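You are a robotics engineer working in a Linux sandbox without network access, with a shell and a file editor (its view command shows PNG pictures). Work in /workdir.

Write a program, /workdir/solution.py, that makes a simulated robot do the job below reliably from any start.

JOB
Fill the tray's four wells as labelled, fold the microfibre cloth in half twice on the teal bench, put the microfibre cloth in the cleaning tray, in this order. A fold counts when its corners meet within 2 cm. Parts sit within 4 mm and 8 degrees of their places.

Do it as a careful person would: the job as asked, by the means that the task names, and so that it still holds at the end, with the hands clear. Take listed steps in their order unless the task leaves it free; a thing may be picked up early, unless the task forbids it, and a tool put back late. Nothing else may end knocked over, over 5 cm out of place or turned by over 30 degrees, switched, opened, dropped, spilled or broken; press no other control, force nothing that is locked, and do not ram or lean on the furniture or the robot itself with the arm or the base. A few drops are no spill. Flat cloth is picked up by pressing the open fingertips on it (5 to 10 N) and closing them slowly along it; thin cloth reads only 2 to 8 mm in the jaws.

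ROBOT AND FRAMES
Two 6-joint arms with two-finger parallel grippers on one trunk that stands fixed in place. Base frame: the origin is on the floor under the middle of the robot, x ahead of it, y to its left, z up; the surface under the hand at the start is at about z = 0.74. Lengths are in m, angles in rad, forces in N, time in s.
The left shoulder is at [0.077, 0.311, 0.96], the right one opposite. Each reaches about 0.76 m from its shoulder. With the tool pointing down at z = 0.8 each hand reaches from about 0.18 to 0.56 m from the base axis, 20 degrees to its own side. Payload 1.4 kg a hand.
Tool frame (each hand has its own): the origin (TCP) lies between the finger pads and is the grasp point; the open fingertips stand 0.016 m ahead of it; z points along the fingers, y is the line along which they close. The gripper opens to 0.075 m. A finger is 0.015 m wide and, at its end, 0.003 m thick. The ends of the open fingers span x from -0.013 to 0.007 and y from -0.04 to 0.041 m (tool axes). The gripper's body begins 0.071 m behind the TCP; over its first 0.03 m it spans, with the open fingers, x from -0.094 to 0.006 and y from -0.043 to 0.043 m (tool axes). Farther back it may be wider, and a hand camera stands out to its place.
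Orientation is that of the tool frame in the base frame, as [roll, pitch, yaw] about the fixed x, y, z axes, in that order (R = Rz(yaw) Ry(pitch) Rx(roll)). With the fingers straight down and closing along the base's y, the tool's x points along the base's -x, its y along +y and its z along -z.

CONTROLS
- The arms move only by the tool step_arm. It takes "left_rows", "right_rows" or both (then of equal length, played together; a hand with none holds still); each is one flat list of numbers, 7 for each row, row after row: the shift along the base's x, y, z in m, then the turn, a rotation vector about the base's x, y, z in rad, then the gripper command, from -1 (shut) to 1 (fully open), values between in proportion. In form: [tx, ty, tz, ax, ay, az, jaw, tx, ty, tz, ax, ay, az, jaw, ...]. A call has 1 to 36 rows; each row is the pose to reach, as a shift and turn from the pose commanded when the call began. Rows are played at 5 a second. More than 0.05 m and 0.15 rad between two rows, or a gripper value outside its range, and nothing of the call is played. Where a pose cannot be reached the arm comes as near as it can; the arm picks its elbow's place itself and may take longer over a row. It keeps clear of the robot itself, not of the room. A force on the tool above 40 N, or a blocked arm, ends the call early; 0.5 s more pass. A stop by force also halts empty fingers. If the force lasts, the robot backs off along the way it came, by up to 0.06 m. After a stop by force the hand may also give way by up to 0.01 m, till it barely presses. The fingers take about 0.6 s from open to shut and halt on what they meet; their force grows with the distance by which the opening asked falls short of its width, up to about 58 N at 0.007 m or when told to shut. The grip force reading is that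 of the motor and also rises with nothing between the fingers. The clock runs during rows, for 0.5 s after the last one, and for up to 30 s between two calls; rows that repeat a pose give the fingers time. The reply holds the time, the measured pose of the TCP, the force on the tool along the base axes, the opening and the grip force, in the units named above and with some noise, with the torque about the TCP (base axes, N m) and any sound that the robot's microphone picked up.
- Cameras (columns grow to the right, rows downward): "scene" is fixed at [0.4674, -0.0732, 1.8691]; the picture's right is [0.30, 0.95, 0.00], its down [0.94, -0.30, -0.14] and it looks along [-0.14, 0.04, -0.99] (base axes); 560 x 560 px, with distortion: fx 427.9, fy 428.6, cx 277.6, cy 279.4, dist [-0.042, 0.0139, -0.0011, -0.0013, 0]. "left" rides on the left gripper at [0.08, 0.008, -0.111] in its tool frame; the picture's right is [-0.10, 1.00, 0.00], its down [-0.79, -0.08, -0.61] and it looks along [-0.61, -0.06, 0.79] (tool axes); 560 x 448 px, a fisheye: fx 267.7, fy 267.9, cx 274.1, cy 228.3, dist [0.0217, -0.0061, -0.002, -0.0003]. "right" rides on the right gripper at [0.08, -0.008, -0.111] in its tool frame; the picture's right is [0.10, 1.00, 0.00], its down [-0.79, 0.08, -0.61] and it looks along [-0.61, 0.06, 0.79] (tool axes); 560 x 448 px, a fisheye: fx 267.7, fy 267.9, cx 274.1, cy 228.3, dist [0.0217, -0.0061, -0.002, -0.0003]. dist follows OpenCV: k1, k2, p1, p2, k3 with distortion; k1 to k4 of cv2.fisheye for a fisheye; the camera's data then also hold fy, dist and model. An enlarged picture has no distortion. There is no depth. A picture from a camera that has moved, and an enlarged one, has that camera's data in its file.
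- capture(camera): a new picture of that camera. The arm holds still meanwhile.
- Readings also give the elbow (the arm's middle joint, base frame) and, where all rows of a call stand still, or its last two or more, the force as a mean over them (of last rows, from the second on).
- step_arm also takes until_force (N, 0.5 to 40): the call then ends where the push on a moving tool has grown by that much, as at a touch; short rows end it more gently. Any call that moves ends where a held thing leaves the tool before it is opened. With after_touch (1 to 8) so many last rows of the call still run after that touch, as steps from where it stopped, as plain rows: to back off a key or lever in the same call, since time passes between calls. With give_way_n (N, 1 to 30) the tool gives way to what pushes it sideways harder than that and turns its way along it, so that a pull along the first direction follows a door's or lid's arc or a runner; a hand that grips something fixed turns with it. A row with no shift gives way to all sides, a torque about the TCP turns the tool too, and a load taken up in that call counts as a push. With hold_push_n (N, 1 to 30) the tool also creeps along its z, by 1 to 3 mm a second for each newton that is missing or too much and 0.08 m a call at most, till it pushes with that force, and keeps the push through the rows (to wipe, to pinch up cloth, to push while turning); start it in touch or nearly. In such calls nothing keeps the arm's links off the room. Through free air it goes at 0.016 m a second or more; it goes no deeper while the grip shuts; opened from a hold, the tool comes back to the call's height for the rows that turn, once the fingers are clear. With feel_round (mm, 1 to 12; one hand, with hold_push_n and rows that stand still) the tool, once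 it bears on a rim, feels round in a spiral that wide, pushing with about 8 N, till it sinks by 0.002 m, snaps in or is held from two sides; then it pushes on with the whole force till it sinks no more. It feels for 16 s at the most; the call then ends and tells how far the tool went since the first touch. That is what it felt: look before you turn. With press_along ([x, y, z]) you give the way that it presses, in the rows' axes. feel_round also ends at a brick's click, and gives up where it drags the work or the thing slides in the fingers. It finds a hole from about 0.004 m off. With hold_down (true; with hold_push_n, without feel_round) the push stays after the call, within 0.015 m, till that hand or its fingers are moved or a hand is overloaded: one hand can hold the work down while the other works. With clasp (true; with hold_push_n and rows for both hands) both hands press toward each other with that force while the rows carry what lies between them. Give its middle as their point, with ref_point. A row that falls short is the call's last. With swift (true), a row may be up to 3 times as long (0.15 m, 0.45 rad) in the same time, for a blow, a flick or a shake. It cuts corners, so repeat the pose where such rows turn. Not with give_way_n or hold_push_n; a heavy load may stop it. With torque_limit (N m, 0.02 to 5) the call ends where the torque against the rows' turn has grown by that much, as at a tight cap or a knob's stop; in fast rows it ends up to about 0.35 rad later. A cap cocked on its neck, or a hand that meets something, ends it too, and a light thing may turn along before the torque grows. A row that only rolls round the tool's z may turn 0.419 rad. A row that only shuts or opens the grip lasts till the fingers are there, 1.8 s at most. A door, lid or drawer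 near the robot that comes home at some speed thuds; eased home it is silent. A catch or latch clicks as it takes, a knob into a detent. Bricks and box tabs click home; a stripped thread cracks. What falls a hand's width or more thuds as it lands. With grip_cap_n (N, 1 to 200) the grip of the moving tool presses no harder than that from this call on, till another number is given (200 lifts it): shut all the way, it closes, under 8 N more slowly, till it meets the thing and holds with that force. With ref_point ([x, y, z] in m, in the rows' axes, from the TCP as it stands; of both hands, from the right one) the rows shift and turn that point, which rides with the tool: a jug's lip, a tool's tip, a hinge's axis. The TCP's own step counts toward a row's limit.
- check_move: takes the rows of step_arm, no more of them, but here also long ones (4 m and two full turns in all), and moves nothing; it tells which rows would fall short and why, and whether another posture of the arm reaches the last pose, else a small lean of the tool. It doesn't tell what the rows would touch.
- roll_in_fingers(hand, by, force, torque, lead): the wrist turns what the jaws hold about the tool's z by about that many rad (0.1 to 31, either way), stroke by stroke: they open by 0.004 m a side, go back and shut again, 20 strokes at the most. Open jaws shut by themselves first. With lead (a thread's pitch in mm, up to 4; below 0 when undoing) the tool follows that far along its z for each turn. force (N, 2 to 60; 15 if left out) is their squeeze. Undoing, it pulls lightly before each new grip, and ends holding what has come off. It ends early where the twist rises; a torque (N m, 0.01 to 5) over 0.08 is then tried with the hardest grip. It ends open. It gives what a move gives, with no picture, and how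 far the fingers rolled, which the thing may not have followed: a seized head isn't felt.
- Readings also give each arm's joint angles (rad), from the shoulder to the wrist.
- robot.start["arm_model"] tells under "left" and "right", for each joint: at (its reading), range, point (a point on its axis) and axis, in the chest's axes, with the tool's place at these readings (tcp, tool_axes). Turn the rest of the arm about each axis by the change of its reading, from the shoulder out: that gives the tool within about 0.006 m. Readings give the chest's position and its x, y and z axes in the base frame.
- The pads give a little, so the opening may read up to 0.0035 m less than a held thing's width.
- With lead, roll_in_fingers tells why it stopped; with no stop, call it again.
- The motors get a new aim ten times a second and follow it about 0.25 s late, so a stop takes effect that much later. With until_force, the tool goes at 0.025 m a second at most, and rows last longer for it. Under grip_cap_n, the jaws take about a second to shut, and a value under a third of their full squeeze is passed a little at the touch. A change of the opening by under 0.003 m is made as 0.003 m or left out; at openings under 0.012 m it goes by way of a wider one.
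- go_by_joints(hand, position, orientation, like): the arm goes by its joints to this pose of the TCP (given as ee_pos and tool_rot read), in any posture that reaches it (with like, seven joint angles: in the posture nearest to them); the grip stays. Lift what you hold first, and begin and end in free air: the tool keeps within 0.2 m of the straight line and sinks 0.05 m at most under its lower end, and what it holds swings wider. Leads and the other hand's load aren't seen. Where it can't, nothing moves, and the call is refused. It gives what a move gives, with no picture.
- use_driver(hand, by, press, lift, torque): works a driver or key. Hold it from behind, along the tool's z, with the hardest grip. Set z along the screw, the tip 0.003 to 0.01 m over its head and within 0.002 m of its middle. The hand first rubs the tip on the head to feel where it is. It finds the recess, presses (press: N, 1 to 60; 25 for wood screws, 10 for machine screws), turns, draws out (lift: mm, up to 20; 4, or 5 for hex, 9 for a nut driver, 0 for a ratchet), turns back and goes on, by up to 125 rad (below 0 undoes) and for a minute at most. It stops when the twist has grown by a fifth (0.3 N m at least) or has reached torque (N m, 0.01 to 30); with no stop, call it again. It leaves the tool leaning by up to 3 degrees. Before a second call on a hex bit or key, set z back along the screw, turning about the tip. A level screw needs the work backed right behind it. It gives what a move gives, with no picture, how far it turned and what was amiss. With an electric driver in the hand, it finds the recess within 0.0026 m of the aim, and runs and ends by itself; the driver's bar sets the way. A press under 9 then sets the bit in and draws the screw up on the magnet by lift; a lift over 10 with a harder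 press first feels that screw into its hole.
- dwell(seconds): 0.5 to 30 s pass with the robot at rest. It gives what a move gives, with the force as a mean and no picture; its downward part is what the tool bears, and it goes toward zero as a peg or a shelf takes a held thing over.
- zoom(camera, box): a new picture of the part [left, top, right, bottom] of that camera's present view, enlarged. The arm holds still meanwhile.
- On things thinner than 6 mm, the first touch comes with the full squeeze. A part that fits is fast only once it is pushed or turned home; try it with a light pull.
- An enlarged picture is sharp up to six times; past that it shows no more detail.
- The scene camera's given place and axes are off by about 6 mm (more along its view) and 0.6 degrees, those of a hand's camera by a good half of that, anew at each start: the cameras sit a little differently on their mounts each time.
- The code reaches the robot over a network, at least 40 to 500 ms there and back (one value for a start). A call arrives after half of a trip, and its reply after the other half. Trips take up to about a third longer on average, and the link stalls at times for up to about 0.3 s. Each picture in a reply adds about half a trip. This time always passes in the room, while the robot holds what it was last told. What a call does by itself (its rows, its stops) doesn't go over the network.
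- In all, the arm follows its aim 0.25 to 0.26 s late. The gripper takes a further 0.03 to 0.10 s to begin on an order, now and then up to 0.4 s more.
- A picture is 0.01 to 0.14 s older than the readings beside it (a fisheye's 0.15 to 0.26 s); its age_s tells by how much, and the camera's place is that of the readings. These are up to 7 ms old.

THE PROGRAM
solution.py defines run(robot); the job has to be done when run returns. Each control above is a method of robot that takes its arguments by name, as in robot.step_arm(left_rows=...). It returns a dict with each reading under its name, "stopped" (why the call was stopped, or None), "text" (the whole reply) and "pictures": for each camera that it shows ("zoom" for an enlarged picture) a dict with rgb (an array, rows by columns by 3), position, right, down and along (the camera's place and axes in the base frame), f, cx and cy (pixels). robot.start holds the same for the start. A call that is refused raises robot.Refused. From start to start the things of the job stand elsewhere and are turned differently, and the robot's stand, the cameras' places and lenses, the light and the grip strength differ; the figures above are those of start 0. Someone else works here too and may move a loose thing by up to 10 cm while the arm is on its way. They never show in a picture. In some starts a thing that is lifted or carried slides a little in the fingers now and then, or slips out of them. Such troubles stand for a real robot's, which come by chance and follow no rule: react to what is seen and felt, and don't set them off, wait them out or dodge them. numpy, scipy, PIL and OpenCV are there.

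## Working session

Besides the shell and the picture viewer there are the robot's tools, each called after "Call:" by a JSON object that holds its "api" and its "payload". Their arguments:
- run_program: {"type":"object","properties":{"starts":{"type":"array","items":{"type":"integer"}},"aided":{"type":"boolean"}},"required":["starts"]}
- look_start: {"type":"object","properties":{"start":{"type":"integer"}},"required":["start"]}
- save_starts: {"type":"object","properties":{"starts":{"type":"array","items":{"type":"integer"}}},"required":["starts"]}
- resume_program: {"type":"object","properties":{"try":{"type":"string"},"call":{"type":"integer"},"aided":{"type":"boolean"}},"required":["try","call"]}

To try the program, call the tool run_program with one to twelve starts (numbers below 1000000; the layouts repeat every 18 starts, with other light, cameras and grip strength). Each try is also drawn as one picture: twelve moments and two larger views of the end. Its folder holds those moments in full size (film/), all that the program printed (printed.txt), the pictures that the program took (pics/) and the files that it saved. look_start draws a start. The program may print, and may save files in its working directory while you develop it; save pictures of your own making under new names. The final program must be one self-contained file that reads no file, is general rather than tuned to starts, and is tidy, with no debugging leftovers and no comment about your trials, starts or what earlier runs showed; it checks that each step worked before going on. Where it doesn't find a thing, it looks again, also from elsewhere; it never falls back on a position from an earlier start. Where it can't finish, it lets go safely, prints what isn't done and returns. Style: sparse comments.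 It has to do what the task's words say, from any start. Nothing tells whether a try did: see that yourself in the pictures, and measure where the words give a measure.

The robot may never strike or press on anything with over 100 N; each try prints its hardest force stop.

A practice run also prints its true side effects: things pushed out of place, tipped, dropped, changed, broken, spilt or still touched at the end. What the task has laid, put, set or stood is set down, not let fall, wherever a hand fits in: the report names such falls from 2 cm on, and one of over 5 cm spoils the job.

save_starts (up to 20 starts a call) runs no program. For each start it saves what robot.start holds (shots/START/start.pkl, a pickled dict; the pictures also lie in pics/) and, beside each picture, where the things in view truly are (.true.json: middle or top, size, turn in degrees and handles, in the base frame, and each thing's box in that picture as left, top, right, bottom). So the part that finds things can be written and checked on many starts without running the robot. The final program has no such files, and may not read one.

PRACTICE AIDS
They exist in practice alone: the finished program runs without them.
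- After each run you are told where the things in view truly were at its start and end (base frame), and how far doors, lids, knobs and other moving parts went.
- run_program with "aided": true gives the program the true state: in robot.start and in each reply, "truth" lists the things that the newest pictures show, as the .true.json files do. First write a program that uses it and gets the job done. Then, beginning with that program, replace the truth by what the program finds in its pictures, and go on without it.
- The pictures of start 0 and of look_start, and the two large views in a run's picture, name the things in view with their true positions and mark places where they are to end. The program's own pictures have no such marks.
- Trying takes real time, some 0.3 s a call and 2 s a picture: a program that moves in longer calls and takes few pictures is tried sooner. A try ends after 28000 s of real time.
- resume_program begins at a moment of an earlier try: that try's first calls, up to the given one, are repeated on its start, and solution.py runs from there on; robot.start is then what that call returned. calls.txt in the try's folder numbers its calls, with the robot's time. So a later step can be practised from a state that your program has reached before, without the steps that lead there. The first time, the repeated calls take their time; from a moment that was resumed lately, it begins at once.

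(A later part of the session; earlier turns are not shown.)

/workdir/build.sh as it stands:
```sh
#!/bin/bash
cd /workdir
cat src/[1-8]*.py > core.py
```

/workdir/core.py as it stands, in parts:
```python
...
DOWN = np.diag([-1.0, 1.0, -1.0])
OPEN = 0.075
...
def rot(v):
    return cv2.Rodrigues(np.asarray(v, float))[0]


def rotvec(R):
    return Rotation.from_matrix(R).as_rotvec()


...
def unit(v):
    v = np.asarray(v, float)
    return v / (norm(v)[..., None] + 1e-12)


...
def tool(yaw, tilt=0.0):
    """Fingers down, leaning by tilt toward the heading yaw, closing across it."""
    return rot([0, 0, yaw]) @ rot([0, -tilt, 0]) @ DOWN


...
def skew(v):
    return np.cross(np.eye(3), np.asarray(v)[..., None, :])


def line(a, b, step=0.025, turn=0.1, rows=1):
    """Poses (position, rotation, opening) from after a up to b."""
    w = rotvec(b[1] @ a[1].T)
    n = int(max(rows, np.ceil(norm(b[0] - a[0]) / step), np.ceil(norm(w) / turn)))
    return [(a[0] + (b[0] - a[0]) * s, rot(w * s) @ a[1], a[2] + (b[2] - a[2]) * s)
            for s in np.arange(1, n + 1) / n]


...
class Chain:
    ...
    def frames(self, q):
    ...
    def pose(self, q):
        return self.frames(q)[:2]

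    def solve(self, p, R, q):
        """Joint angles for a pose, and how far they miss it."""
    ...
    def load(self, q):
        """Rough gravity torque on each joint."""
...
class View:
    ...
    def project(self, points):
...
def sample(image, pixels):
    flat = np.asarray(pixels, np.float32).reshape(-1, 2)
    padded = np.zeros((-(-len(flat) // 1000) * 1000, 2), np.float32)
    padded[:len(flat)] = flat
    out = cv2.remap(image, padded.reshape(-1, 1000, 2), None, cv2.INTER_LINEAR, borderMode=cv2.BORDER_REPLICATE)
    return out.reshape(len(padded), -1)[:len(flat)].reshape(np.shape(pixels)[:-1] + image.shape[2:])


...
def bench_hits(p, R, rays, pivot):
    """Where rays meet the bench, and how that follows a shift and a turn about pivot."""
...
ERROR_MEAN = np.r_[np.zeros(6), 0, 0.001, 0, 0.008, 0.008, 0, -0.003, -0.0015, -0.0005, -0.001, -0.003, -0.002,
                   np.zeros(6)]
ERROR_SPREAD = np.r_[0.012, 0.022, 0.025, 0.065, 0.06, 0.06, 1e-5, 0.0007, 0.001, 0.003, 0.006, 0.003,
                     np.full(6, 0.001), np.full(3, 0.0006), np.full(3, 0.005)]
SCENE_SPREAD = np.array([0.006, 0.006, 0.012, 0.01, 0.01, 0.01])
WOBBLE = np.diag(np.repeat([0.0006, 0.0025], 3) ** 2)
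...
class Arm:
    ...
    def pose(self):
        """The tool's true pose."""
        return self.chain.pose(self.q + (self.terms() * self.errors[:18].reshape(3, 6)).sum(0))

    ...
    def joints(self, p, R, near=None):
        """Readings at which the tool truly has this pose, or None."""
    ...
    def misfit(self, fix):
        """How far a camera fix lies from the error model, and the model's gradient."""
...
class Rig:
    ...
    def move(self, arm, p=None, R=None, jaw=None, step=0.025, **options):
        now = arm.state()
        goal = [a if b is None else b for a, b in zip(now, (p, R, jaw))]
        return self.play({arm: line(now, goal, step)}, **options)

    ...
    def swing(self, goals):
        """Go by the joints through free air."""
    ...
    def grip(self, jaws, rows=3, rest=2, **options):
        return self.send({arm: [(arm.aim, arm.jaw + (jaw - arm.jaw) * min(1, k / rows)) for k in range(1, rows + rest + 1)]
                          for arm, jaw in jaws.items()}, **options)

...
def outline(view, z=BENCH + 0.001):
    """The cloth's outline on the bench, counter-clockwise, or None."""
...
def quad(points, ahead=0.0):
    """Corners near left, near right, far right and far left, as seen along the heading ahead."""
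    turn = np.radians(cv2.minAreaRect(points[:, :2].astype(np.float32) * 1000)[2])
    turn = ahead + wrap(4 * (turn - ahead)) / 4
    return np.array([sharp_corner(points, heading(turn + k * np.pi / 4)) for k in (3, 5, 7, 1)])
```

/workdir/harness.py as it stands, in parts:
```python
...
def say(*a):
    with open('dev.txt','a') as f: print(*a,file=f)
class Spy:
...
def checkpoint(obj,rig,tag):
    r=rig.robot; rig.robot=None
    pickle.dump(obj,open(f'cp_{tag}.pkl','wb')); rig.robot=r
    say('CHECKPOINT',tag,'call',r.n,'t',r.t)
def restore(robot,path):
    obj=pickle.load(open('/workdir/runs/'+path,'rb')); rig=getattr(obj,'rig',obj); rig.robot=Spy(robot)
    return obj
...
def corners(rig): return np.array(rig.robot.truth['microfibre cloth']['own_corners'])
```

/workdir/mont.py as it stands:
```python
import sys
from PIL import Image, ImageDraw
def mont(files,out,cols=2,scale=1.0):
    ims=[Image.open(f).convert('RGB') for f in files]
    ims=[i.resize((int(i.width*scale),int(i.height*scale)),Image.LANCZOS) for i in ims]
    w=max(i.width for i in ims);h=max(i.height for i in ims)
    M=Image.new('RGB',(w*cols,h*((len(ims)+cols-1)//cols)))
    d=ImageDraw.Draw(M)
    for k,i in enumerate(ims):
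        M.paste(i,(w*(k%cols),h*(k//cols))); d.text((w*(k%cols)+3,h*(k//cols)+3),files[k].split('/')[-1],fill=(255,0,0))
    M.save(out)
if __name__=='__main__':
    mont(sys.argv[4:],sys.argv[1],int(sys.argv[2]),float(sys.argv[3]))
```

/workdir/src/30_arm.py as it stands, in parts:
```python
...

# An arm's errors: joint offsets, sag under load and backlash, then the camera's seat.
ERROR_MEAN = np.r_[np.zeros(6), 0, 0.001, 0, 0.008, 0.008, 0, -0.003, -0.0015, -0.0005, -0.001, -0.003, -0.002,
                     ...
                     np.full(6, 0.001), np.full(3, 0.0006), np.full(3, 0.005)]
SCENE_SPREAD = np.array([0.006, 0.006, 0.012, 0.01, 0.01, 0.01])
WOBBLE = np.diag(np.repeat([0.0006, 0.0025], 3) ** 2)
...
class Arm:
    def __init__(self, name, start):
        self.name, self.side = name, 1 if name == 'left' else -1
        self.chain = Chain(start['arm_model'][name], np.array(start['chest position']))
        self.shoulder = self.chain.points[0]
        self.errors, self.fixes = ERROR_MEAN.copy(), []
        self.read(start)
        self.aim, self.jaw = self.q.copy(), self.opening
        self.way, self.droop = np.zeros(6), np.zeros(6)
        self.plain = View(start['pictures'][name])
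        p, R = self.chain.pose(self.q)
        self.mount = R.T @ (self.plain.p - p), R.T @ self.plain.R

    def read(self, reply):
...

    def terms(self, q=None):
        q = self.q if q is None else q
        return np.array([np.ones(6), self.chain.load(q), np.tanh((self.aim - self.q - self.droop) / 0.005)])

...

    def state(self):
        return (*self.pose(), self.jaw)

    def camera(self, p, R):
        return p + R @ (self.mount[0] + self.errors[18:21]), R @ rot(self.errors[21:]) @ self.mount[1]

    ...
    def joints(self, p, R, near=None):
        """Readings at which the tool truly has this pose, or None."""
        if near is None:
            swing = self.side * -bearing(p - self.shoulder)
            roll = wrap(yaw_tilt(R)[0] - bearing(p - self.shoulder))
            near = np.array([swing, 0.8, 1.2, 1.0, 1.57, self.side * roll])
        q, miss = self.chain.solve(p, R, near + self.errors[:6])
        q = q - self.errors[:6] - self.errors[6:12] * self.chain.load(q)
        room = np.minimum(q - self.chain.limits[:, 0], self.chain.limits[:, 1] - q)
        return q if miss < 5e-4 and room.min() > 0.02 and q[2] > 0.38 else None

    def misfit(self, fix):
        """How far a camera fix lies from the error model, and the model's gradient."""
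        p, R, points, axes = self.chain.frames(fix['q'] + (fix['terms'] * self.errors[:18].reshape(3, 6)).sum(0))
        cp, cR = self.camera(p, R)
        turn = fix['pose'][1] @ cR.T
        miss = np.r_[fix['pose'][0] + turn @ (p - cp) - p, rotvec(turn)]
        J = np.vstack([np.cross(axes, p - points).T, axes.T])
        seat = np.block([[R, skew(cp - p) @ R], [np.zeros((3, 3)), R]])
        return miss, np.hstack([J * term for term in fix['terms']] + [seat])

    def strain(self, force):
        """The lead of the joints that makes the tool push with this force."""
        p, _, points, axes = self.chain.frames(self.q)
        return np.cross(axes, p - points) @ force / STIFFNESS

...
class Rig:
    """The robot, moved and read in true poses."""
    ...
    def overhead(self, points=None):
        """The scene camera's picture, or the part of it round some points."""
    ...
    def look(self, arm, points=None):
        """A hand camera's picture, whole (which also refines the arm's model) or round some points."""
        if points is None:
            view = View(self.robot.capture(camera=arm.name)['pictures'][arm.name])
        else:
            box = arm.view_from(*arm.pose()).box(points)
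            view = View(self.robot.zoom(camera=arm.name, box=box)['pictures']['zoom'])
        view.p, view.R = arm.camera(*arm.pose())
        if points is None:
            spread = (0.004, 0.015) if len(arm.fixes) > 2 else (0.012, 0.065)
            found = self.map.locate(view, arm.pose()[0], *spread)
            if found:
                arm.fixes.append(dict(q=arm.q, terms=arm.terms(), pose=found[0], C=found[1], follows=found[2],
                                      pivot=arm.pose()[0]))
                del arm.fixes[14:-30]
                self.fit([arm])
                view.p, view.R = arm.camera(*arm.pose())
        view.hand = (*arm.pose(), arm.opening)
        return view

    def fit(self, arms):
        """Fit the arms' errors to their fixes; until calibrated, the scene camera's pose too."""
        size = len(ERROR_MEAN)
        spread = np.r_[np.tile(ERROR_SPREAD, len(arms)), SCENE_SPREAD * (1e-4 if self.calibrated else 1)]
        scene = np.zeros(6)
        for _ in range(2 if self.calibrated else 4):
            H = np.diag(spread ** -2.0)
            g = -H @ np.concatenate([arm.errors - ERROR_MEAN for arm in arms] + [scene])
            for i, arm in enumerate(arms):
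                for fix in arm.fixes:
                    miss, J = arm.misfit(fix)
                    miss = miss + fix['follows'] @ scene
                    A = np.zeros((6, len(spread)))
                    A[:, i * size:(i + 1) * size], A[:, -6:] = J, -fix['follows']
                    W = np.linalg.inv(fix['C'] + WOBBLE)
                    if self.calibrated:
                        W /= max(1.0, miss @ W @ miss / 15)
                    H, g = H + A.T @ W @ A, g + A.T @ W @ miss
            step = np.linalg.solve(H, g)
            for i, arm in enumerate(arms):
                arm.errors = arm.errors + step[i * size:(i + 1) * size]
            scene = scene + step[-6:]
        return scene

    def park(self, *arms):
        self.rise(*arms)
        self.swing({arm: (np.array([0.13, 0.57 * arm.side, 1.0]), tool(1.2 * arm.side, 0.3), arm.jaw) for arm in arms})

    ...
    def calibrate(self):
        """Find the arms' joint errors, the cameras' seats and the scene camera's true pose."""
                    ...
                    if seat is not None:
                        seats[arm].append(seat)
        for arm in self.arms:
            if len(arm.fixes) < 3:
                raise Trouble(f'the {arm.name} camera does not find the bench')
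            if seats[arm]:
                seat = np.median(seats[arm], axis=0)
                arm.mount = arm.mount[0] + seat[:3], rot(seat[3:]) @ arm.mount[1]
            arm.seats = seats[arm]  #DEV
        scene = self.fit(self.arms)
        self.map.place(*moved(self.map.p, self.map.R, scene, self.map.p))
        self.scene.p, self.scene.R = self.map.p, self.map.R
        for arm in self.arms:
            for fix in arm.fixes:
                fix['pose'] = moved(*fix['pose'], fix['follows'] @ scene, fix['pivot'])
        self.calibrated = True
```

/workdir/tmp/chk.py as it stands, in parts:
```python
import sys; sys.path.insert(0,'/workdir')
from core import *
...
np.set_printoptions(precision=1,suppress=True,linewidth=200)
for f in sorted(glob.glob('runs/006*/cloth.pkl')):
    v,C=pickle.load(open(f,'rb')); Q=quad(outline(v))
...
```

```bash
cd /workdir && cat > tmp/chk2.py <<'E'
import sys; sys.path.insert(0,'/workdir')
from core import *
import pickle,glob
np.set_printoptions(precision=1,suppress=True,linewidth=200)
for f in sorted(glob.glob('runs/006*/cp_cal.pkl')):
    rig=pickle.load(open(f,'rb')); s=int(f.split('start')[1].split('/')[0])
    import json
    j=json.load(open(f.replace('cp_cal.pkl','pics/000_scene.json')))
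    print(s,'scene shift',(rig.map.p-j['position'])*1e3,'turn',rotvec(rig.map.R@np.array([j[k] for k in('right','down','along')]))*1e3)
    for a in rig.arms:
        d=[a.chain.pose(x['q']+(x['terms']*a.errors[:18].reshape(3,6)).sum(0))[0]-a.chain.pose(x['q'])[0] for x in a.fixes]
        print('   ',a.name[0],a.errors[:6]*1e3,'tcp err',np.mean(d,0)*1e3,'sd',np.std(d,0)*1e3)
E
python3 tmp/chk2.py
```

```text
1 scene shift [ 0.6 -2.6 -5.2] turn [-0.9  2.1  6.3]
    l [ -8.1  -1.9   9.9  40.9 -10.9 -44.4] tcp err [-13.3   6.1  -5.2] sd [1.1 2.1 2.9]
    r [  3.  -12.9  18.5   5.1 -15.5  16.9] tcp err [-8.   2.7 -2.8] sd [0.3 0.9 1.1]
11 scene shift [-0.2  2.3 -1.9] turn [-14.7  -6.7  -5.1]
    l [ 4.5 -9.2 23.1 49.7 13.1 11.2] tcp err [-19.8   4.3  -7. ] sd [0.8 3.2 3.3]
    r [-12.6   2.8   4.4  79.5 -24.6  -0.6] tcp err [-21.7  -5.7  -6.2] sd [0.8 3.7 4.7]
12 scene shift [ -1.5   7.3 -10.1] turn [-5.5  6.   2.3]
    l [  0.5 -13.2  14.5  10.5   6.1 -45.4] tcp err [-7.   4.2 -2.1] sd [1.2 0.8 1.3]
    r [-10.3  -6.6  13.5  18.5 -33.2  73.8] tcp err [-9.8  2.3 -4.5] sd [1.3 1.8 2.1]
14 scene shift [ -1.5  -0.7 -13.4] turn [-2.5  0.  -2.7]
    l [ -3.6 -10.5  13.6   7.8 -11.5  33.9] tcp err [-6.9 -0.3 -2.3] sd [0.7 0.9 1. ]
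    r [ -7.5  -7.7  10.7  18.8 -25.4 -17.6] tcp err [-8.3 -1.2 -2.9] sd [0.5 1.2 1.5]
17 scene shift [-6.2 -0.  -5.4] turn [  5.3 -11.4  -1.7]
    l [  5.5  -8.8   8.2  21.6  14.4 -13.5] tcp err [-8.1  2.7 -1.6] sd [0.8 0.9 1.4]
    r [  0.8  -4.5   5.2  21.4  -8.  -38.9] tcp err [-7.4 -1.3 -2.4] sd [0.9 0.9 1.4]
20 scene shift [  8.6   3.3 -11.1] turn [ 13.4 -14.    1.1]
    l [  6.1  -7.3  -3.7 -30.   32.8   5. ] tcp err [7.9 1.2 2.2] sd [1.  2.1 1.3]
    r [  3.2  -7.5   0.5 -37.8  10.5  65.9] tcp err [7.9 3.9 1.4] sd [1.1 2.  1.6]
4 scene shift [ 1.3 -0.3 -1. ] turn [7.7 5.5 6.5]
    l [ -6.   -7.4   5.  -32.3 -24.5  36.3] tcp err [ 4.8 -4.2 -0.5] sd [0.5 1.8 0.8]
    r [ -6.4 -11.9  10.3 -29.6 -16.8  12.8] tcp err [ 3.2  1.6 -1.2] sd [0.3 1.4 0.6]
7 scene shift [10.8 -3.8  5.1] turn [ -2.4  -7.6 -15.1]
    l [  20.   -43.5   42.4 -154.2   -3.4   64.4] tcp err [ 22.1 -15.7   2.4] sd [1.6 5.  5.4]
    r [-24.9  14.7 -22.3  -5.7  -5.7  -6.4] tcp err [ 8.4 -7.2  0.1] sd [1.5 2.7 0.7]
```

```bash
cd /workdir && cat > tmp/chk3.py <<'E'
import sys; sys.path.insert(0,'/workdir')
import core
from core import *
import pickle,glob,json
np.set_printoptions(precision=1,suppress=True,linewidth=200)
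def fit(rig,obs,spread,base,pin=True):
    v,C,Q=obs; rays=unit((Q-v.p)@v.R)
    arms=rig.arms; size=len(ERROR_MEAN)+3
    sp=np.r_[np.tile(np.r_[spread,np.full(3,base)],2),SCENE_SPREAD*1.5]
    B=[np.zeros(3),np.zeros(3)]; scene=np.zeros(6)
    for a in arms: a.errors=ERROR_MEAN.copy()
    for it in range(6):
        H=np.diag(sp**-2.); g=-H@np.concatenate([np.r_[a.errors-ERROR_MEAN,b] for a,b in zip(arms,B)]+[scene]); chi=0
        for i,a in enumerate(arms):
            for f in a.fixes:
                m,J=a.misfit(f); m=m+f['follows']@scene-np.r_[B[i],0,0,0]
                A=np.zeros((6,len(sp))); A[:,i*size:(i+1)*size]=np.c_[J,np.eye(6)[:,:3]]; A[:,-6:]=-f['follows']
                W=np.linalg.inv(f['C']+WOBBLE); H=H+A.T@W@A; g=g+A.T@W@m; chi+=m@W@m
        xy,J,_=bench_hits(v.p,v.R,rays,v.p); res=C[:,:2]-xy-J@scene
        if pin:
          for r,j in zip(res,J):
            A=np.zeros((2,len(sp))); A[:,-6:]=j; H=H+A.T@A/0.0006**2; g=g+A.T@r/0.0006**2
        s=np.linalg.solve(H,g)
        for i,a in enumerate(arms): a.errors=a.errors+s[i*size:(i+1)*size-3]; B[i]=B[i]+s[(i+1)*size-3:(i+1)*size]
        scene=scene+s[-6:]
    return chi,B,res
wide=ERROR_SPREAD.copy(); wide[:6]=[0.03,0.06,0.06,0.08,0.08,0.08]
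for f in sorted(glob.glob('runs/006*/cloth.pkl')):
    rig=pickle.load(open(f.replace('cloth','cp_cal'),'rb')); v,C=pickle.load(open(f,'rb')); obs=(v,C,quad(outline(v)))
    for a in rig.arms: a.mount=(a.mount[0]+[0.0028,0,0],a.mount[1])
    print(f)
    for name,base,pin in (('joints free',1e-5,False),('joints pin',1e-5,True),('base pin',0.02,True)):
        chi,B,res=fit(rig,obs,wide,base,pin)
        print('  ',name,'chi %.0f'%chi,'res',res.mean(0)*1e3,*[f'{a.errors[:6]*1e3} {b*1e3 if base>1e-3 else ""}' for a,b in zip(rig.arms,B)])
E
python3 tmp/chk3.py
```

```text
runs/006_start1/cloth.pkl
   joints free chi 21 res [11.7 -6.6] [-14.1 -11.8  17.7  44.1 -12.4 -46.7]  [  7.4 -16.1  17.7   9.8 -15.6  16.4] 
   joints pin chi 62 res [ 0.5 -0.1] [ -6.4  41.7 -49.5  67.7  -9.8 -55. ]  [-11.9   1.4  -6.9  19.  -14.8  11.2] 
   base pin chi 21 res [ 0. -0.] [  1.8 -15.4   3.2  60.6 -12.9 -44.9] [14.6  1.2 -4.2] [ -6.5 -10.5   9.9  12.4 -15.1  18.2] [ 4.5 -1.4  0.5]
runs/006_start11/cloth.pkl
   joints free chi 21 res [19.1  2.8] [10.2 -6.6 15.6 56.7 13.2 10.4]  [-22.   -5.2   9.6  83.9 -25.6  -4.6] 
   joints pin chi 188 res [1.1 0. ] [ -7.1  49.5 -55.   78.8  12.4   0.1]  [-24.9  72.5 -92.8 122.3 -20.6 -13.9] 
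   base pin chi 18 res [ 0. -0.] [  2.9 -10.7  -4.4  79.4  13.5  12.8] [16.5  0.7 -5.8] [-11.9 -11.6  -9.6 108.  -25.4  -2.4] [22.3 -0.9 -6.4]
runs/006_start12/cloth.pkl
   joints free chi 21 res [ 8.  -2.4] [  2.2 -18.9  16.5  14.    5.2 -46.2]  [-14.3 -15.8  18.4  23.4 -34.3  71.7] 
   joints pin chi 41 res [ 0.3 -0.2] [  2.    9.5 -18.1  24.9   6.2 -45.3]  [-22.8   7.3 -12.6  35.  -32.6  62.4] 
   base pin chi 20 res [ 0. -0.] [  2.7 -16.2  12.3  15.4   5.  -42.9] [ 6.5 -1.4  0. ] [-10.4 -10.7  12.8  24.2 -34.4  75.2] [ 7.2 -5.1  0.7]
runs/006_start14/cloth.pkl
   joints free chi 9 res [7.7 1.9] [ -1.5 -15.3  14.6  12.2 -12.6  33.6]  [-11.6 -17.3  18.   21.4 -26.9 -19.2] 
   joints pin chi 25 res [0.3 0. ] [-10.1   5.5 -12.1  22.4 -11.7  28.9]  [-12.   12.9 -20.4  35.  -26.  -24.4] 
   base pin chi 8 res [ 0. -0.] [ -4.8 -11.6   4.   19.7 -12.6  35.3] [ 4.9  1.4 -1.1] [ -6.3 -15.1  17.3  19.5 -27.  -17.4] [ 8.  -1.1  0.9]
runs/006_start17/cloth.pkl
   joints free chi 14 res [7.5 0.2] [  7.8 -12.5   8.1  25.9  14.7 -14.1]  [ -1.6 -11.5   9.6  24.5  -8.1 -40.3] 
   joints pin chi 34 res [ 0.4 -0. ] [  3.6  14.5 -25.   37.2  15.6 -19.4]  [ -5.6  13.8 -20.9  34.2  -8.1 -44.1] 
   base pin chi 14 res [ 0. -0.] [  7.  -12.7  10.3  23.6  14.8 -14.8] [ 7.4 -0.3  0.4] [ -2.1 -11.   20.7  12.6  -7.8 -41.3] [7.9 0.7 2.8]
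runs/006_start20/cloth.pkl
   joints free chi 11 res [-9.  -1.9] [  6.8  -9.5  -6.1 -25.3  32.    3.4]  [  2.6 -10.9  -0.5 -33.2  10.3  64.5] 
   joints pin chi 43 res [-0.5 -0. ] [ 15.3 -35.2  29.2 -38.7  28.4  10.1]  [  4.1 -42.7  38.9 -45.2   9.4  68. ] 
   base pin chi 12 res [-0. -0.] [ 10.3 -12.   -6.3 -22.7  31.4   4.2] [-7.5 -1.  -1.4] [  0.3 -12.    0.7 -33.   10.3  65. ] [-9.3 -0.6 -0.5]
runs/006_start4/cloth.pkl
   joints free chi 27 res [-6.1  1.5] [ -7.1  -9.5  -0.1 -24.5 -25.3  33.9]  [-10.  -16.7   9.9 -24.2 -18.5   9.3] 
   joints pin chi 44 res [-0.3 -0. ] [ -8.5 -34.1  27.7 -31.3 -26.8  36. ]  [ -5.5 -32.   25.9 -27.1 -19.5   9.4] 
   base pin chi 24 res [-0. -0.] [ -7.8  -4.1  -5.9 -23.4 -26.1  37.6] [-7.6  2.3  1.2] [ -4.   -8.4  15.  -36.6 -18.8  12.4] [-5.4 -2.7  4.8]
```

```bash
cd /workdir && cat >> tmp/chk3.py <<'E'
print()
for f in sorted(glob.glob('runs/006*/cloth.pkl')):
    rig=pickle.load(open(f.replace('cloth','cp_cal'),'rb')); v,C=pickle.load(open(f,'rb')); obs=(v,C,quad(outline(v)))
    for a in rig.arms: a.mount=(a.mount[0]+[0.0028,0,0],a.mount[1])
    w=wide.copy(); w[:3]=[0.008,0.012,0.012]
    chi,B,res=fit(rig,obs,w,0.02,True); out=[]
    for a,b in zip(rig.arms,B):
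        for P,R in (([0.26,0.3*a.side,1.0],DOWN),([0.42,0.22*a.side,0.8],DOWN)):
            q=a.chain.solve(np.array(P),R,a.fixes[0]['q'])[0]
            out.append((a.chain.pose(q+a.errors[:6]+a.errors[6:12]*a.chain.load(q))[0]+b-P)*1e3)
    print('R',f[9:16],'%.0f'%chi,*out, *[a.errors[:3]*1e3 for a in rig.arms])
E
python3 tmp/chk3.py | grep "^R"
```

```text
R start1/ 21 [-0.9  0.8  0.8] [-0.6  3.4  0.8] [-0.8  0.3  0.9] [-0.8 -1.6  0.5] [ 1.2 -8.6  1.1] [-5.4 -6.7  2.5]
R start11 19 [-1.5  1.8  0.8] [-0.6  4.8  0.2] [-1.   0.7  3.1] [ 0.3 -5.4  3.3] [ 2.  -6.2 -0.4] [-10.4  -6.8  -2.2]
R start12 21 [-0.5  1.   1.1] [-0.2  1.8  0.8] [-1.4  1.3  1.2] [-2.1 -1.8  0.4] [ 2.1 -9.   3. ] [-8.5 -6.8  2.7]
R start14 9 [-0.8 -1.   1. ] [-0.3  0.6  1. ] [-1.1  0.9  1.1] [-1.1 -1.5  1.3] [-4.3 -7.1  1.2] [-5.3 -8.6  3.5]
R start17 15 [-1.1  1.5  1.7] [-0.9  2.   1.1] [-0.5 -0.7  1.1] [-0.8 -2.5  0.9] [ 5.8 -7.1  2.6] [-1.5 -6.9  4.9]
R start20 12 [-0.5  1.8  1.1] [-0.  -1.2  0.2] [-1.2  0.4  0.2] [-0.6  2.2 -0.1] [ 8.5 -6.5 -0.6] [ 0.3 -7.2  0.7]
R start4/ 24 [ 0.1 -1.9  2. ] [-0.9 -2.1  0.6] [-0.4 -0.2  1.5] [-1.8  0.1  0.1] [-6.7 -2.5 -1. ] [-3.2 -5.2  3.2]
```

```bash
cd /workdir && cat >> tmp/chk3.py <<'E'
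E=[];rows=[]
grid=[(x,y,z) for x in (0.26,0.34,0.42,0.5) for y in (0.1,0.2,0.3,0.4) for z in (0.8,0.9,1.0) if np.hypot(x-0.06,y-0.3)<0.47-(z-0.8)*0.6]
for f in sorted(glob.glob('runs/006*/cloth.pkl')):
    rig=pickle.load(open(f.replace('cloth','cp_cal'),'rb')); v,C=pickle.load(open(f,'rb')); obs=(v,C,quad(outline(v)))
    for a in rig.arms: a.mount=(a.mount[0]+[0.0028,0,0],a.mount[1])
    w=wide.copy(); w[:3]=[0.008,0.012,0.012]
    chi,B,res=fit(rig,obs,w,0.02,True)
    for a,b in zip(rig.arms,B):
        def err(q): return (a.chain.pose(q+a.errors[:6]+a.errors[6:12]*a.chain.load(q))[0]+b-a.chain.pose(q)[0])*1e3*[1,a.side,1]
        E.append([err(a.chain.q0)]+[err(a.chain.solve(np.array([x,y*a.side,z]),DOWN,a.fixes[0]['q'])[0]) for x,y,z in grid])
        rows.append(a.errors[:18]*1e3)
E=np.array(E)
print('S start',E[:,0].mean(0),E[:,0].std(0))
for i in np.argsort(E[:,1:].var(0).sum(1))[:5]: print('S',grid[i],E[:,i+1].mean(0),E[:,i+1].std(0))
print('S',np.mean(rows,0),'\nS',np.std(rows,0))
E
python3 tmp/chk3.py | grep "^S"
```

```text
S start [0.4 1.7 1. ] [3.1 6.8 0.7]
S (0.42, 0.3, 0.9) [-0.7  0.4  0.8] [0.4 0.6 0.8]
S (0.42, 0.3, 0.8) [-0.7  0.4  0.8] [0.5 0.6 0.8]
S (0.34, 0.3, 0.9) [-0.6  0.2  1.2] [0.4 0.8 0.7]
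S (0.34, 0.3, 1.0) [-0.8  0.2  1.2] [0.4 0.8 0.7]
S (0.34, 0.3, 0.8) [-0.6  0.2  1.1] [0.5 0.8 0.7]
S [-1.8 -6.8  1.5 19.7 -7.5  7.2  0.   0.7 -0.1  7.3  6.8  0.  -2.9 -1.7 -0.4 -0.8 -3.1 -1.8] 
S [ 5.2  1.5  2.  38.8 18.7 36.7  0.   0.1  0.1  0.9  0.7  0.   0.4  0.2  0.2  0.2  0.2  0.3]
```

```bash
cd /workdir && python3 - <<'E'
s=open('src/30_arm.py').read()
a=s.index("# An arm's errors"); b=s.index("SCENE_SPREAD =")
s=s[:a]+'''# An arm's errors: joint offsets, sag under load and backlash, the camera's seat, and the
# tool's shift in the middle of its work space, where the readings are nearly right.
ERROR_MEAN = np.r_[0, -0.005, 0, 0, 0, 0, 0, 0.0007, 0, 0.0073, 0.007, 0,
                   -0.003, -0.0017, -0.0004, -0.0008, -0.003, -0.0018, np.zeros(9)]
ERROR_SPREAD = np.r_[0.008, 0.01, 0.01, 0.065, 0.05, 0.06, 1e-5, 0.0005, 0.0007, 0.003, 0.005, 0.003,
                     np.full(6, 0.001), np.full(3, 0.0006), np.full(3, 0.005), np.full(3, 0.0012)]
'''+s[b:]
s=s.replace('''        self.errors, self.fixes = ERROR_MEAN.copy(), []
        self.read(start)
''','''        self.read(start)
        middle = self.chain.solve(np.array([0.4, 0.3 * self.side, 0.85]), DOWN, self.q)[0]
        self.middle = middle, np.array([np.ones(6), self.chain.load(middle), np.zeros(6)])
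        self.fixes = []
        self.adopt(ERROR_MEAN)
''')
a=s.index("    def terms(self"); b=s.index("    def state(self)")
s=s[:a]+'''    def adopt(self, errors):
        self.errors, self.shift = errors, np.zeros(3)
        p, _, self.middle_gradient = self.model(*self.middle)
        self.shift = self.chain.pose(self.middle[0])[0] - p + errors[24:]

    def terms(self):
        return np.array([np.ones(6), self.chain.load(self.q), np.tanh((self.aim - self.q - self.droop) / 0.005)])

    def model(self, q, terms):
        """The tool's true pose at these readings, and its gradient by the joints' errors."""
        p, R, points, axes = self.chain.frames(q + (terms * self.errors[:18].reshape(3, 6)).sum(0))
        J = np.vstack([np.cross(axes, p - points).T, axes.T])
        return p + self.shift, R, np.hstack([J * term for term in terms])

    def pose(self):
        return self.model(self.q, self.terms())[:2]

'''+s[b:]
s=s.replace("R @ rot(self.errors[21:]) @ self.mount[1]","R @ rot(self.errors[21:24]) @ self.mount[1]")
s=s.replace("q, miss = self.chain.solve(p, R, near + self.errors[:6])","q, miss = self.chain.solve(p - self.shift, R, near + self.errors[:6])")
a=s.index("        p, R, points, axes = self.chain.frames(fix['q']"); b=s.index("    def strain(")
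s=s[:a]+'''        p, R, J = self.model(fix['q'], fix['terms'])
        J[:3] -= self.middle_gradient[:3]
        cp, cR = self.camera(p, R)
        turn = fix['pose'][1] @ cR.T
        miss = np.r_[fix['pose'][0] + turn @ (p - cp) - p, rotvec(turn)]
        seat = np.block([[R, skew(cp - p) @ R], [np.zeros((3, 3)), R]])
        return miss, np.hstack([J, seat, np.eye(6)[:, :3]])

'''+s[b:]
s=s.replace("arm.errors = arm.errors + step[i * size:(i + 1) * size]","arm.adopt(arm.errors + step[i * size:(i + 1) * size])")
s=s.replace("            arm.seats = seats[arm]  #DEV\n","")
s=s.replace("else (0.012, 0.065)","else (0.006, 0.06)")
open('src/30_arm.py','w').write(s)
E
./build.sh
cat > solution.py <<'E'
import sys; sys.path.insert(0,'/workdir')
from exp import *
def run(robot):
    rig=Rig(Spy(robot)); t0=time.process_time()
    rig.calibrate()
    for a in rig.arms:
        say(a.name,np.round(a.errors[:6]*1e3),np.round(a.errors[24:]*1e3,1),'rms',np.round(np.std([a.misfit(f)[0]*1e3 for f in a.fixes],0),1),len(a.fixes))
    rig.park(*rig.arms)
    v=rig.overhead(); C=corners(rig)
    v=rig.overhead(C+(C-C.mean(0))*0.2); say('corner err',np.round((quad(outline(v))-C)[:,:2].ravel()*1e3,1))
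    checkpoint(rig,rig,'cal')
E

```

```text
(no output)
```

Call:
{"api": "run_program", "payload": {"starts": [1,7,11,4], "aided": true}}

```text
start 1: the program ran to its end; ended at 55 s after 35 calls; force stops 0; side effects: none; picture: runs/014_start1/film.png
truly, at the start (base frame, m): air blower middle [0.397, 0.367, 0.792], turned -165.0 degrees; screen cleaner middle [0.509, 0.387, 0.794], turned -177.0 degrees; dust brush middle [0.598, 0.407, 0.781], turned 33.0 degrees; swab tube middle [0.481, 0.241, 0.779], turned -53.0 degrees; microfibre cloth middle [0.521, 0.056, 0.742], its own corners [[0.339, 0.185, 0.741], [0.389, -0.124, 0.741], [0.703, -0.069, 0.741], [0.652, 0.231, 0.741]], 99% lying open; teal bench top [0.598, -0.275, 0.74], turned -90.0 degrees; tray top [0.413, -0.265, 0.744], turned -90.0 degrees; cleaning tray middle [0.45, -0.265, 0.754], turned -90.0 degrees
truly, at the end (base frame, m): air blower middle [0.397, 0.367, 0.792], turned -165.0 degrees; screen cleaner middle [0.509, 0.387, 0.794], turned -177.0 degrees; dust brush middle [0.598, 0.407, 0.781], turned 33.0 degrees; swab tube middle [0.481, 0.241, 0.779], turned -53.0 degrees; microfibre cloth middle [0.521, 0.056, 0.742], its own corners [[0.339, 0.185, 0.741], [0.389, -0.124, 0.741], [0.703, -0.069, 0.741], [0.652, 0.231, 0.741]], 99% lying open; teal bench top [0.598, -0.275, 0.74], turned -90.0 degrees; tray top [0.413, -0.265, 0.744], turned -90.0 degrees; bridge bar middle [0.314, -0.665, 0.745], turned -90.0 degrees; white phone middle [0.383, -0.54, 0.745], turned -90.0 degrees; thumb nut middle [0.37, -0.665, 0.747], turned 0.0 degrees; thumb nut middle [0.428, -0.665, 0.747], turned 0.0 degrees; pressure plate middle [0.383, -0.79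, 0.748], turned -90.0 degrees

start 7: the program ran to its end; ended at 38 s after 35 calls; force stops 0; side effects: none; picture: runs/014_start7/film.png
truly, at the start (base frame, m): air blower middle [0.564, 0.321, 0.792], turned -71.0 degrees; screen cleaner middle [0.615, 0.39, 0.794], turned -155.0 degrees; dust brush middle [0.346, 0.227, 0.781], turned 138.0 degrees; swab tube middle [0.361, 0.297, 0.779], turned -93.0 degrees; microfibre cloth middle [0.516, 0.047, 0.742], its own corners [[0.337, 0.18, 0.741], [0.38, -0.13, 0.741], [0.695, -0.083, 0.741], [0.65, 0.219, 0.741]], 99% lying open; teal bench top [0.598, -0.275, 0.74], turned -90.0 degrees; tray top [0.413, -0.265, 0.744], turned -90.0 degrees; cleaning tray middle [0.45, -0.265, 0.754], turned -90.0 degrees
truly, at the end (base frame, m): air blower middle [0.564, 0.321, 0.792], turned -71.0 degrees; screen cleaner middle [0.615, 0.39, 0.794], turned -155.0 degrees; dust brush middle [0.346, 0.227, 0.781], turned 138.0 degrees; swab tube middle [0.361, 0.297, 0.779], turned -93.0 degrees; microfibre cloth middle [0.516, 0.047, 0.742], its own corners [[0.337, 0.18, 0.741], [0.38, -0.13, 0.741], [0.695, -0.083, 0.741], [0.65, 0.219, 0.741]], 99% lying open; teal bench top [0.598, -0.275, 0.74], turned -90.0 degrees; tray top [0.413, -0.265, 0.744], turned -90.0 degrees; bridge bar middle [0.314, -0.665, 0.745], turned -90.0 degrees; white phone middle [0.383, -0.54, 0.745], turned -90.0 degrees; thumb nut middle [0.37, -0.665, 0.747], turned 0.0 degrees; thumb nut middle [0.428, -0.665, 0.747], turned 0.0 degrees; pressure plate middle [0.383, -0.79, 0.748], turned -90.0 degrees

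start 11: the program ran to its end; ended at 35 s after 34 calls; force stops 0; side effects: none; picture: runs/014_start11/film.png
truly, at the start (base frame, m): air blower middle [0.444, 0.444, 0.792], turned -100.0 degrees; screen cleaner middle [0.265, 0.491, 0.794], turned -112.0 degrees; dust brush middle [0.248, 0.429, 0.781], turned -83.0 degrees; swab tube middle [0.235, 0.329, 0.779], turned -120.0 degrees; microfibre cloth middle [0.398, 0.103, 0.742], its own corners [[0.239, 0.259, 0.741], [0.239, -0.054, 0.741], [0.558, -0.049, 0.741], [0.554, 0.256, 0.741]], 96% lying open; teal bench top [0.498, -0.225, 0.74], turned -90.0 degrees; tray top [0.313, -0.215, 0.744], turned -90.0 degrees; cleaning tray middle [0.35, -0.215, 0.754], turned -90.0 degrees
truly, at the end (base frame, m): air blower middle [0.444, 0.444, 0.792], turned -100.0 degrees; screen cleaner middle [0.265, 0.491, 0.794], turned -112.0 degrees; dust brush middle [0.248, 0.429, 0.781], turned -83.0 degrees; swab tube middle [0.235, 0.329, 0.779], turned -120.0 degrees; microfibre cloth middle [0.398, 0.103, 0.742], its own corners [[0.239, 0.259, 0.741], [0.239, -0.054, 0.741], [0.558, -0.049, 0.741], [0.554, 0.256, 0.741]], 96% lying open; teal bench top [0.498, -0.225, 0.74], turned -90.0 degrees; tray top [0.313, -0.215, 0.744], turned -90.0 degrees; bridge bar middle [0.214, -0.615, 0.745], turned -90.0 degrees; thumb nut middle [0.27, -0.615, 0.747], turned 0.0 degrees; white phone middle [0.283, -0.49, 0.745], turned -90.0 degrees; thumb nut middle [0.328, -0.615, 0.747], turned 0.0 degrees; pressure plate middle [0.283, -0.74, 0.748], turned -90.0 degrees; green pad middle [0.423, -0.45, 0.744], turned 0.0 degrees; red pad middle [0.423, -0.78, 0.744], turned 0.0 degrees

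start 4: the program ran to its end; ended at 38 s after 33 calls; force stops 0; side effects: none; picture: runs/014_start4/film.png
truly, at the start (base frame, m): air blower middle [0.396, 0.413, 0.792], turned -144.0 degrees; screen cleaner middle [0.246, 0.412, 0.794], turned 70.0 degrees; dust brush middle [0.322, 0.306, 0.781], turned 153.0 degrees; swab tube middle [0.263, 0.275, 0.779], turned -58.0 degrees; microfibre cloth middle [0.447, 0.114, 0.742], its own corners [[0.288, 0.27, 0.741], [0.288, -0.043, 0.741], [0.607, -0.039, 0.741], [0.604, 0.266, 0.741]], 98% lying open; teal bench top [0.498, -0.225, 0.74], turned -90.0 degrees; tray top [0.313, -0.215, 0.744], turned -90.0 degrees; cleaning tray middle [0.35, -0.215, 0.754], turned -90.0 degrees
truly, at the end (base frame, m): air blower middle [0.396, 0.413, 0.792], turned -144.0 degrees; screen cleaner middle [0.246, 0.412, 0.794], turned 70.0 degrees; dust brush middle [0.322, 0.306, 0.781], turned 153.0 degrees; swab tube middle [0.263, 0.275, 0.779], turned -58.0 degrees; microfibre cloth middle [0.447, 0.114, 0.742], its own corners [[0.288, 0.27, 0.741], [0.288, -0.043, 0.741], [0.607, -0.039, 0.741], [0.604, 0.266, 0.741]], 98% lying open; teal bench top [0.498, -0.225, 0.74], turned -90.0 degrees; tray top [0.313, -0.215, 0.744], turned -90.0 degrees; bridge bar middle [0.214, -0.615, 0.745], turned -90.0 degrees; thumb nut middle [0.27, -0.615, 0.747], turned 0.0 degrees; white phone middle [0.283, -0.49, 0.745], turned -90.0 degrees; thumb nut middle [0.328, -0.615, 0.747], turned 0.0 degrees; pressure plate middle [0.283, -0.74, 0.748], turned -90.0 degrees; green pad middle [0.423, -0.45, 0.744], turned 0.0 degrees; red pad middle [0.423, -0.78, 0.744], turned 0.0 degrees
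```

```bash
cd /workdir/runs/ && tail -n 8 014*/dev.txt | cut -c1-200; cat 014*/printed.txt | tail -5
```

```text
==> 014_start1/dev.txt <==
left [ -1.  -9.   0.  60. -14. -44.] [-0.2  0.2 -0.1] rms [0.5 0.4 0.2 3.9 1.8 1.3] 5
right [ -3.  -6.  -0.  19. -16.  20.] [ 0.1 -0.1  0. ] rms [0.1 0.4 0.2 3.7 0.8 2.3] 5
corner err [ 0.9 -1.1  0.4  0.3 -0.5  0.2 -0.6  0.2]
CHECKPOINT cal call 35 t 53.6

==> 014_start11/dev.txt <==
left [ 1. -9. -1. 76. 14. 11.] [-0.5  0.3 -0. ] rms [0.2 0.2 0.1 2.1 0.7 1.2] 5
right [ -9.  -9.   1.  97. -25.  -0.] [ 0.3 -0.2  1.6] rms [0.2 0.2 0.4 2.  1.3 1.3] 5
corner err [ 0.4 -0.9  1.4  0.6 -0.2  0.4  0.  -1.5]
CHECKPOINT cal call 34 t 35.2

==> 014_start4/dev.txt <==
left [ -6.  -3.   0. -31. -25.  38.] [ 0.3 -0.2  0.7] rms [0.3 0.2 0.4 2.5 1.3 0.5] 5
right [ -4.  -5.   1. -25. -21.  15.] [-0.3  0.4  0.2] rms [0.5 0.6 0.3 5.4 2.9 1.8] 5
corner err [ 0.8  1.1  0.8  0.8 -0.2  0.3  0.3  0.1]
CHECKPOINT cal call 33 t 37.5

==> 014_start7/dev.txt <==
left [   3.  -14.   -8. -128.   -5.   75.] [0.  0.4 0.5] rms [0.7 0.4 0.8 3.  3.3 1.5] 5
right [ -1.  -8.   0.  -6.  -9. -10.] [-0.3 -0.4  0.5] rms [0.2 0.2 0.1 1.3 0.8 0.9] 5
corner err [-0.  -0.4 -0.5 -0.5 -0.4 -0.4  0.4  0.1]
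CHECKPOINT cal call 35 t 37.6
```

```bash
cd /workdir && cat > solution.py <<'E'
import sys; sys.path.insert(0,'/workdir')
from exp import *
def plane(rig,a,u,v,tag):
    p,R=a.pose(); view=rig.overhead(p+np.array([[0.12,0.12,0.03],[-0.12,-0.12,-0.27],[0.12,-0.12,-0.27],[-0.12,0.12,0.03]])@R.T)
    U,V=np.meshgrid(np.arange(-0.14,0.16,0.0005),np.arange(-0.27,0.03,0.0005))
    off=np.array([-0.044,0,0]) if u==1 else np.zeros(3)
    X=p+(off+U[...,None]*np.eye(3)[u]+V[...,None]*np.eye(3)[2])@R.T
    im=sample(view.rgb,view.project(X)); im=(255*(im/255.)**0.7).astype(np.uint8)
    for k in range(0,600,40):
        im[:,k]=im[:,k]//2+[60,0,0]; im[(k+20)%600]=im[(k+20)%600]//2+[60,0,0]
    im[:,280]=[255,255,0]; im[540]=[255,255,0]
    cv2.imwrite(tag+'.png',im[...,::-1])
def run(robot):
    rig=restore(robot,'014_start1/cp_cal.pkl')
    L,Rr=rig.arms
    R=tool(-0.7,np.pi/2); p=np.array([0.52,-0.05,0.97])
    rig.swing({L:(p,tool(-0.7,1.2),OPEN)}); rig.move(L,p,R); plane(rig,L,1,2,'front')
    rig.move(L,p,R@rot([0,0,np.pi/2])); plane(rig,L,0,2,'side')
    rig.grip({L:0}); rig.move(L,p,R); plane(rig,L,1,2,'shut')
    rig.swing({a:(np.array([0.42,0.2*a.side,0.88]),tool(-a.side*np.pi/2,0.3),0.03) for a in rig.arms})
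    def chk(goals):
        rows={}
        for a,(p,R) in goals.items():
            q=a.joints(p,R)
            if q is None: return 'noik '+a.name
            p0,R0=a.chain.pose(a.aim); p1,R1=a.chain.pose(q)
            rows[a.name+'_rows']=[float(v) for v in (*(p1-p0),*rotvec(R1@R0.T),0)]
        return robot.check_move(**rows)['text']
    for t in (0,15,25,35):
        for s in (0.22,0.16,0.12,0.08):
            say(t,s,chk({a:(np.array([0.42,s/2*a.side,0.80]),tool(-a.side*np.pi/2,np.radians(t))) for a in rig.arms})[:300])
E

```

```text
(no output)
```

Call:
{"api": "resume_program", "payload": {"try": "014_start1", "call": 35}}

```text
start 1: the program ran to its end; ended at 97 s after 26 calls; force stops 0; side effects: none; picture: runs/015_start1/film.png
truly, at the start (base frame, m): air blower middle [0.397, 0.367, 0.792], turned -165.0 degrees; screen cleaner middle [0.509, 0.387, 0.794], turned -177.0 degrees; dust brush middle [0.598, 0.407, 0.781], turned 33.0 degrees; swab tube middle [0.481, 0.241, 0.779], turned -53.0 degrees; microfibre cloth middle [0.521, 0.056, 0.742], its own corners [[0.339, 0.185, 0.741], [0.389, -0.124, 0.741], [0.703, -0.069, 0.741], [0.652, 0.231, 0.741]], 99% lying open; teal bench top [0.598, -0.275, 0.74], turned -90.0 degrees; tray top [0.413, -0.265, 0.744], turned -90.0 degrees; cleaning tray middle [0.45, -0.265, 0.754], turned -90.0 degrees
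truly, at the end (base frame, m): air blower middle [0.397, 0.367, 0.792], turned -165.0 degrees; screen cleaner middle [0.509, 0.387, 0.794], turned -177.0 degrees; dust brush middle [0.598, 0.407, 0.781], turned 33.0 degrees; swab tube middle [0.481, 0.241, 0.779], turned -53.0 degrees; microfibre cloth middle [0.521, 0.056, 0.742], its own corners [[0.339, 0.185, 0.741], [0.389, -0.124, 0.741], [0.703, -0.069, 0.741], [0.652, 0.231, 0.741]], 99% lying open; teal bench top [0.598, -0.275, 0.74], turned -90.0 degrees; tray top [0.413, -0.265, 0.744], turned -90.0 degrees; cleaning tray middle [0.45, -0.265, 0.754], turned -90.0 degrees; green pad middle [0.523, -0.5, 0.744], turned 0.0 degrees; white phone middle [0.383, -0.54, 0.745], turned -90.0 degrees
```

```bash
cd /workdir/runs/015* && cat dev.txt | cut -c1-330; tail -3 printed.txt; python3 ../../mont.py /tmp/m.png 3 0.85 front.png side.png shut.png
```

```text
0 0.22 every row is in reach
0 0.16 left hand would fall short: row 1 (row 1: the arm would meet the other arm; short by 0.031 m and 0.052 rad; another posture of the arm reaches the last pose)
right hand would fall short: row 1 (row 1: the arm would meet the other arm; short by 0.024 m and 0.052 rad; another posture of the arm reache
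0 0.12 left hand would fall short: row 1 (row 1: the arm would meet the other arm; short by 0.058 m and 0.105 rad; another posture of the arm reaches the last pose)
right hand would fall short: row 1 (row 1: the arm would meet the other arm; short by 0.048 m and 0.105 rad; another posture of the arm reache
0 0.08 left hand would fall short: row 1 (row 1: the arm would meet the other arm; short by 0.076 m and 0.122 rad; another posture of the arm reaches the last pose)
right hand would fall short: row 1 (row 1: the arm would meet the other arm; short by 0.065 m and 0.122 rad; another posture of the arm reache
15 0.22 every row is in reach
15 0.16 every row is in reach
15 0.12 left hand would fall short: row 1 (row 1: the arm would meet the other arm; short by 0.012 m and 0.0 rad; another posture of the arm reaches the last pose)
right hand would fall short: row 1 (row 1: the arm would meet the other arm; short by 0.011 m and 0.0 rad; another posture of the arm reaches th
15 0.08 left hand would fall short: row 1 (row 1: the arm would meet the other arm; short by 0.036 m and 0.017 rad; another posture of the arm reaches the last pose)
right hand would fall short: row 1 (row 1: the arm would meet the other arm; short by 0.041 m and 0.017 rad; another posture of the arm reache
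25 0.22 every row is in reach
25 0.16 every row is in reach
25 0.12 every row is in reach
25 0.08 every row is in reach
35 0.22 every row is in reach
35 0.16 every row is in reach
35 0.12 every row is in reach
35 0.08 every row is in reach
```

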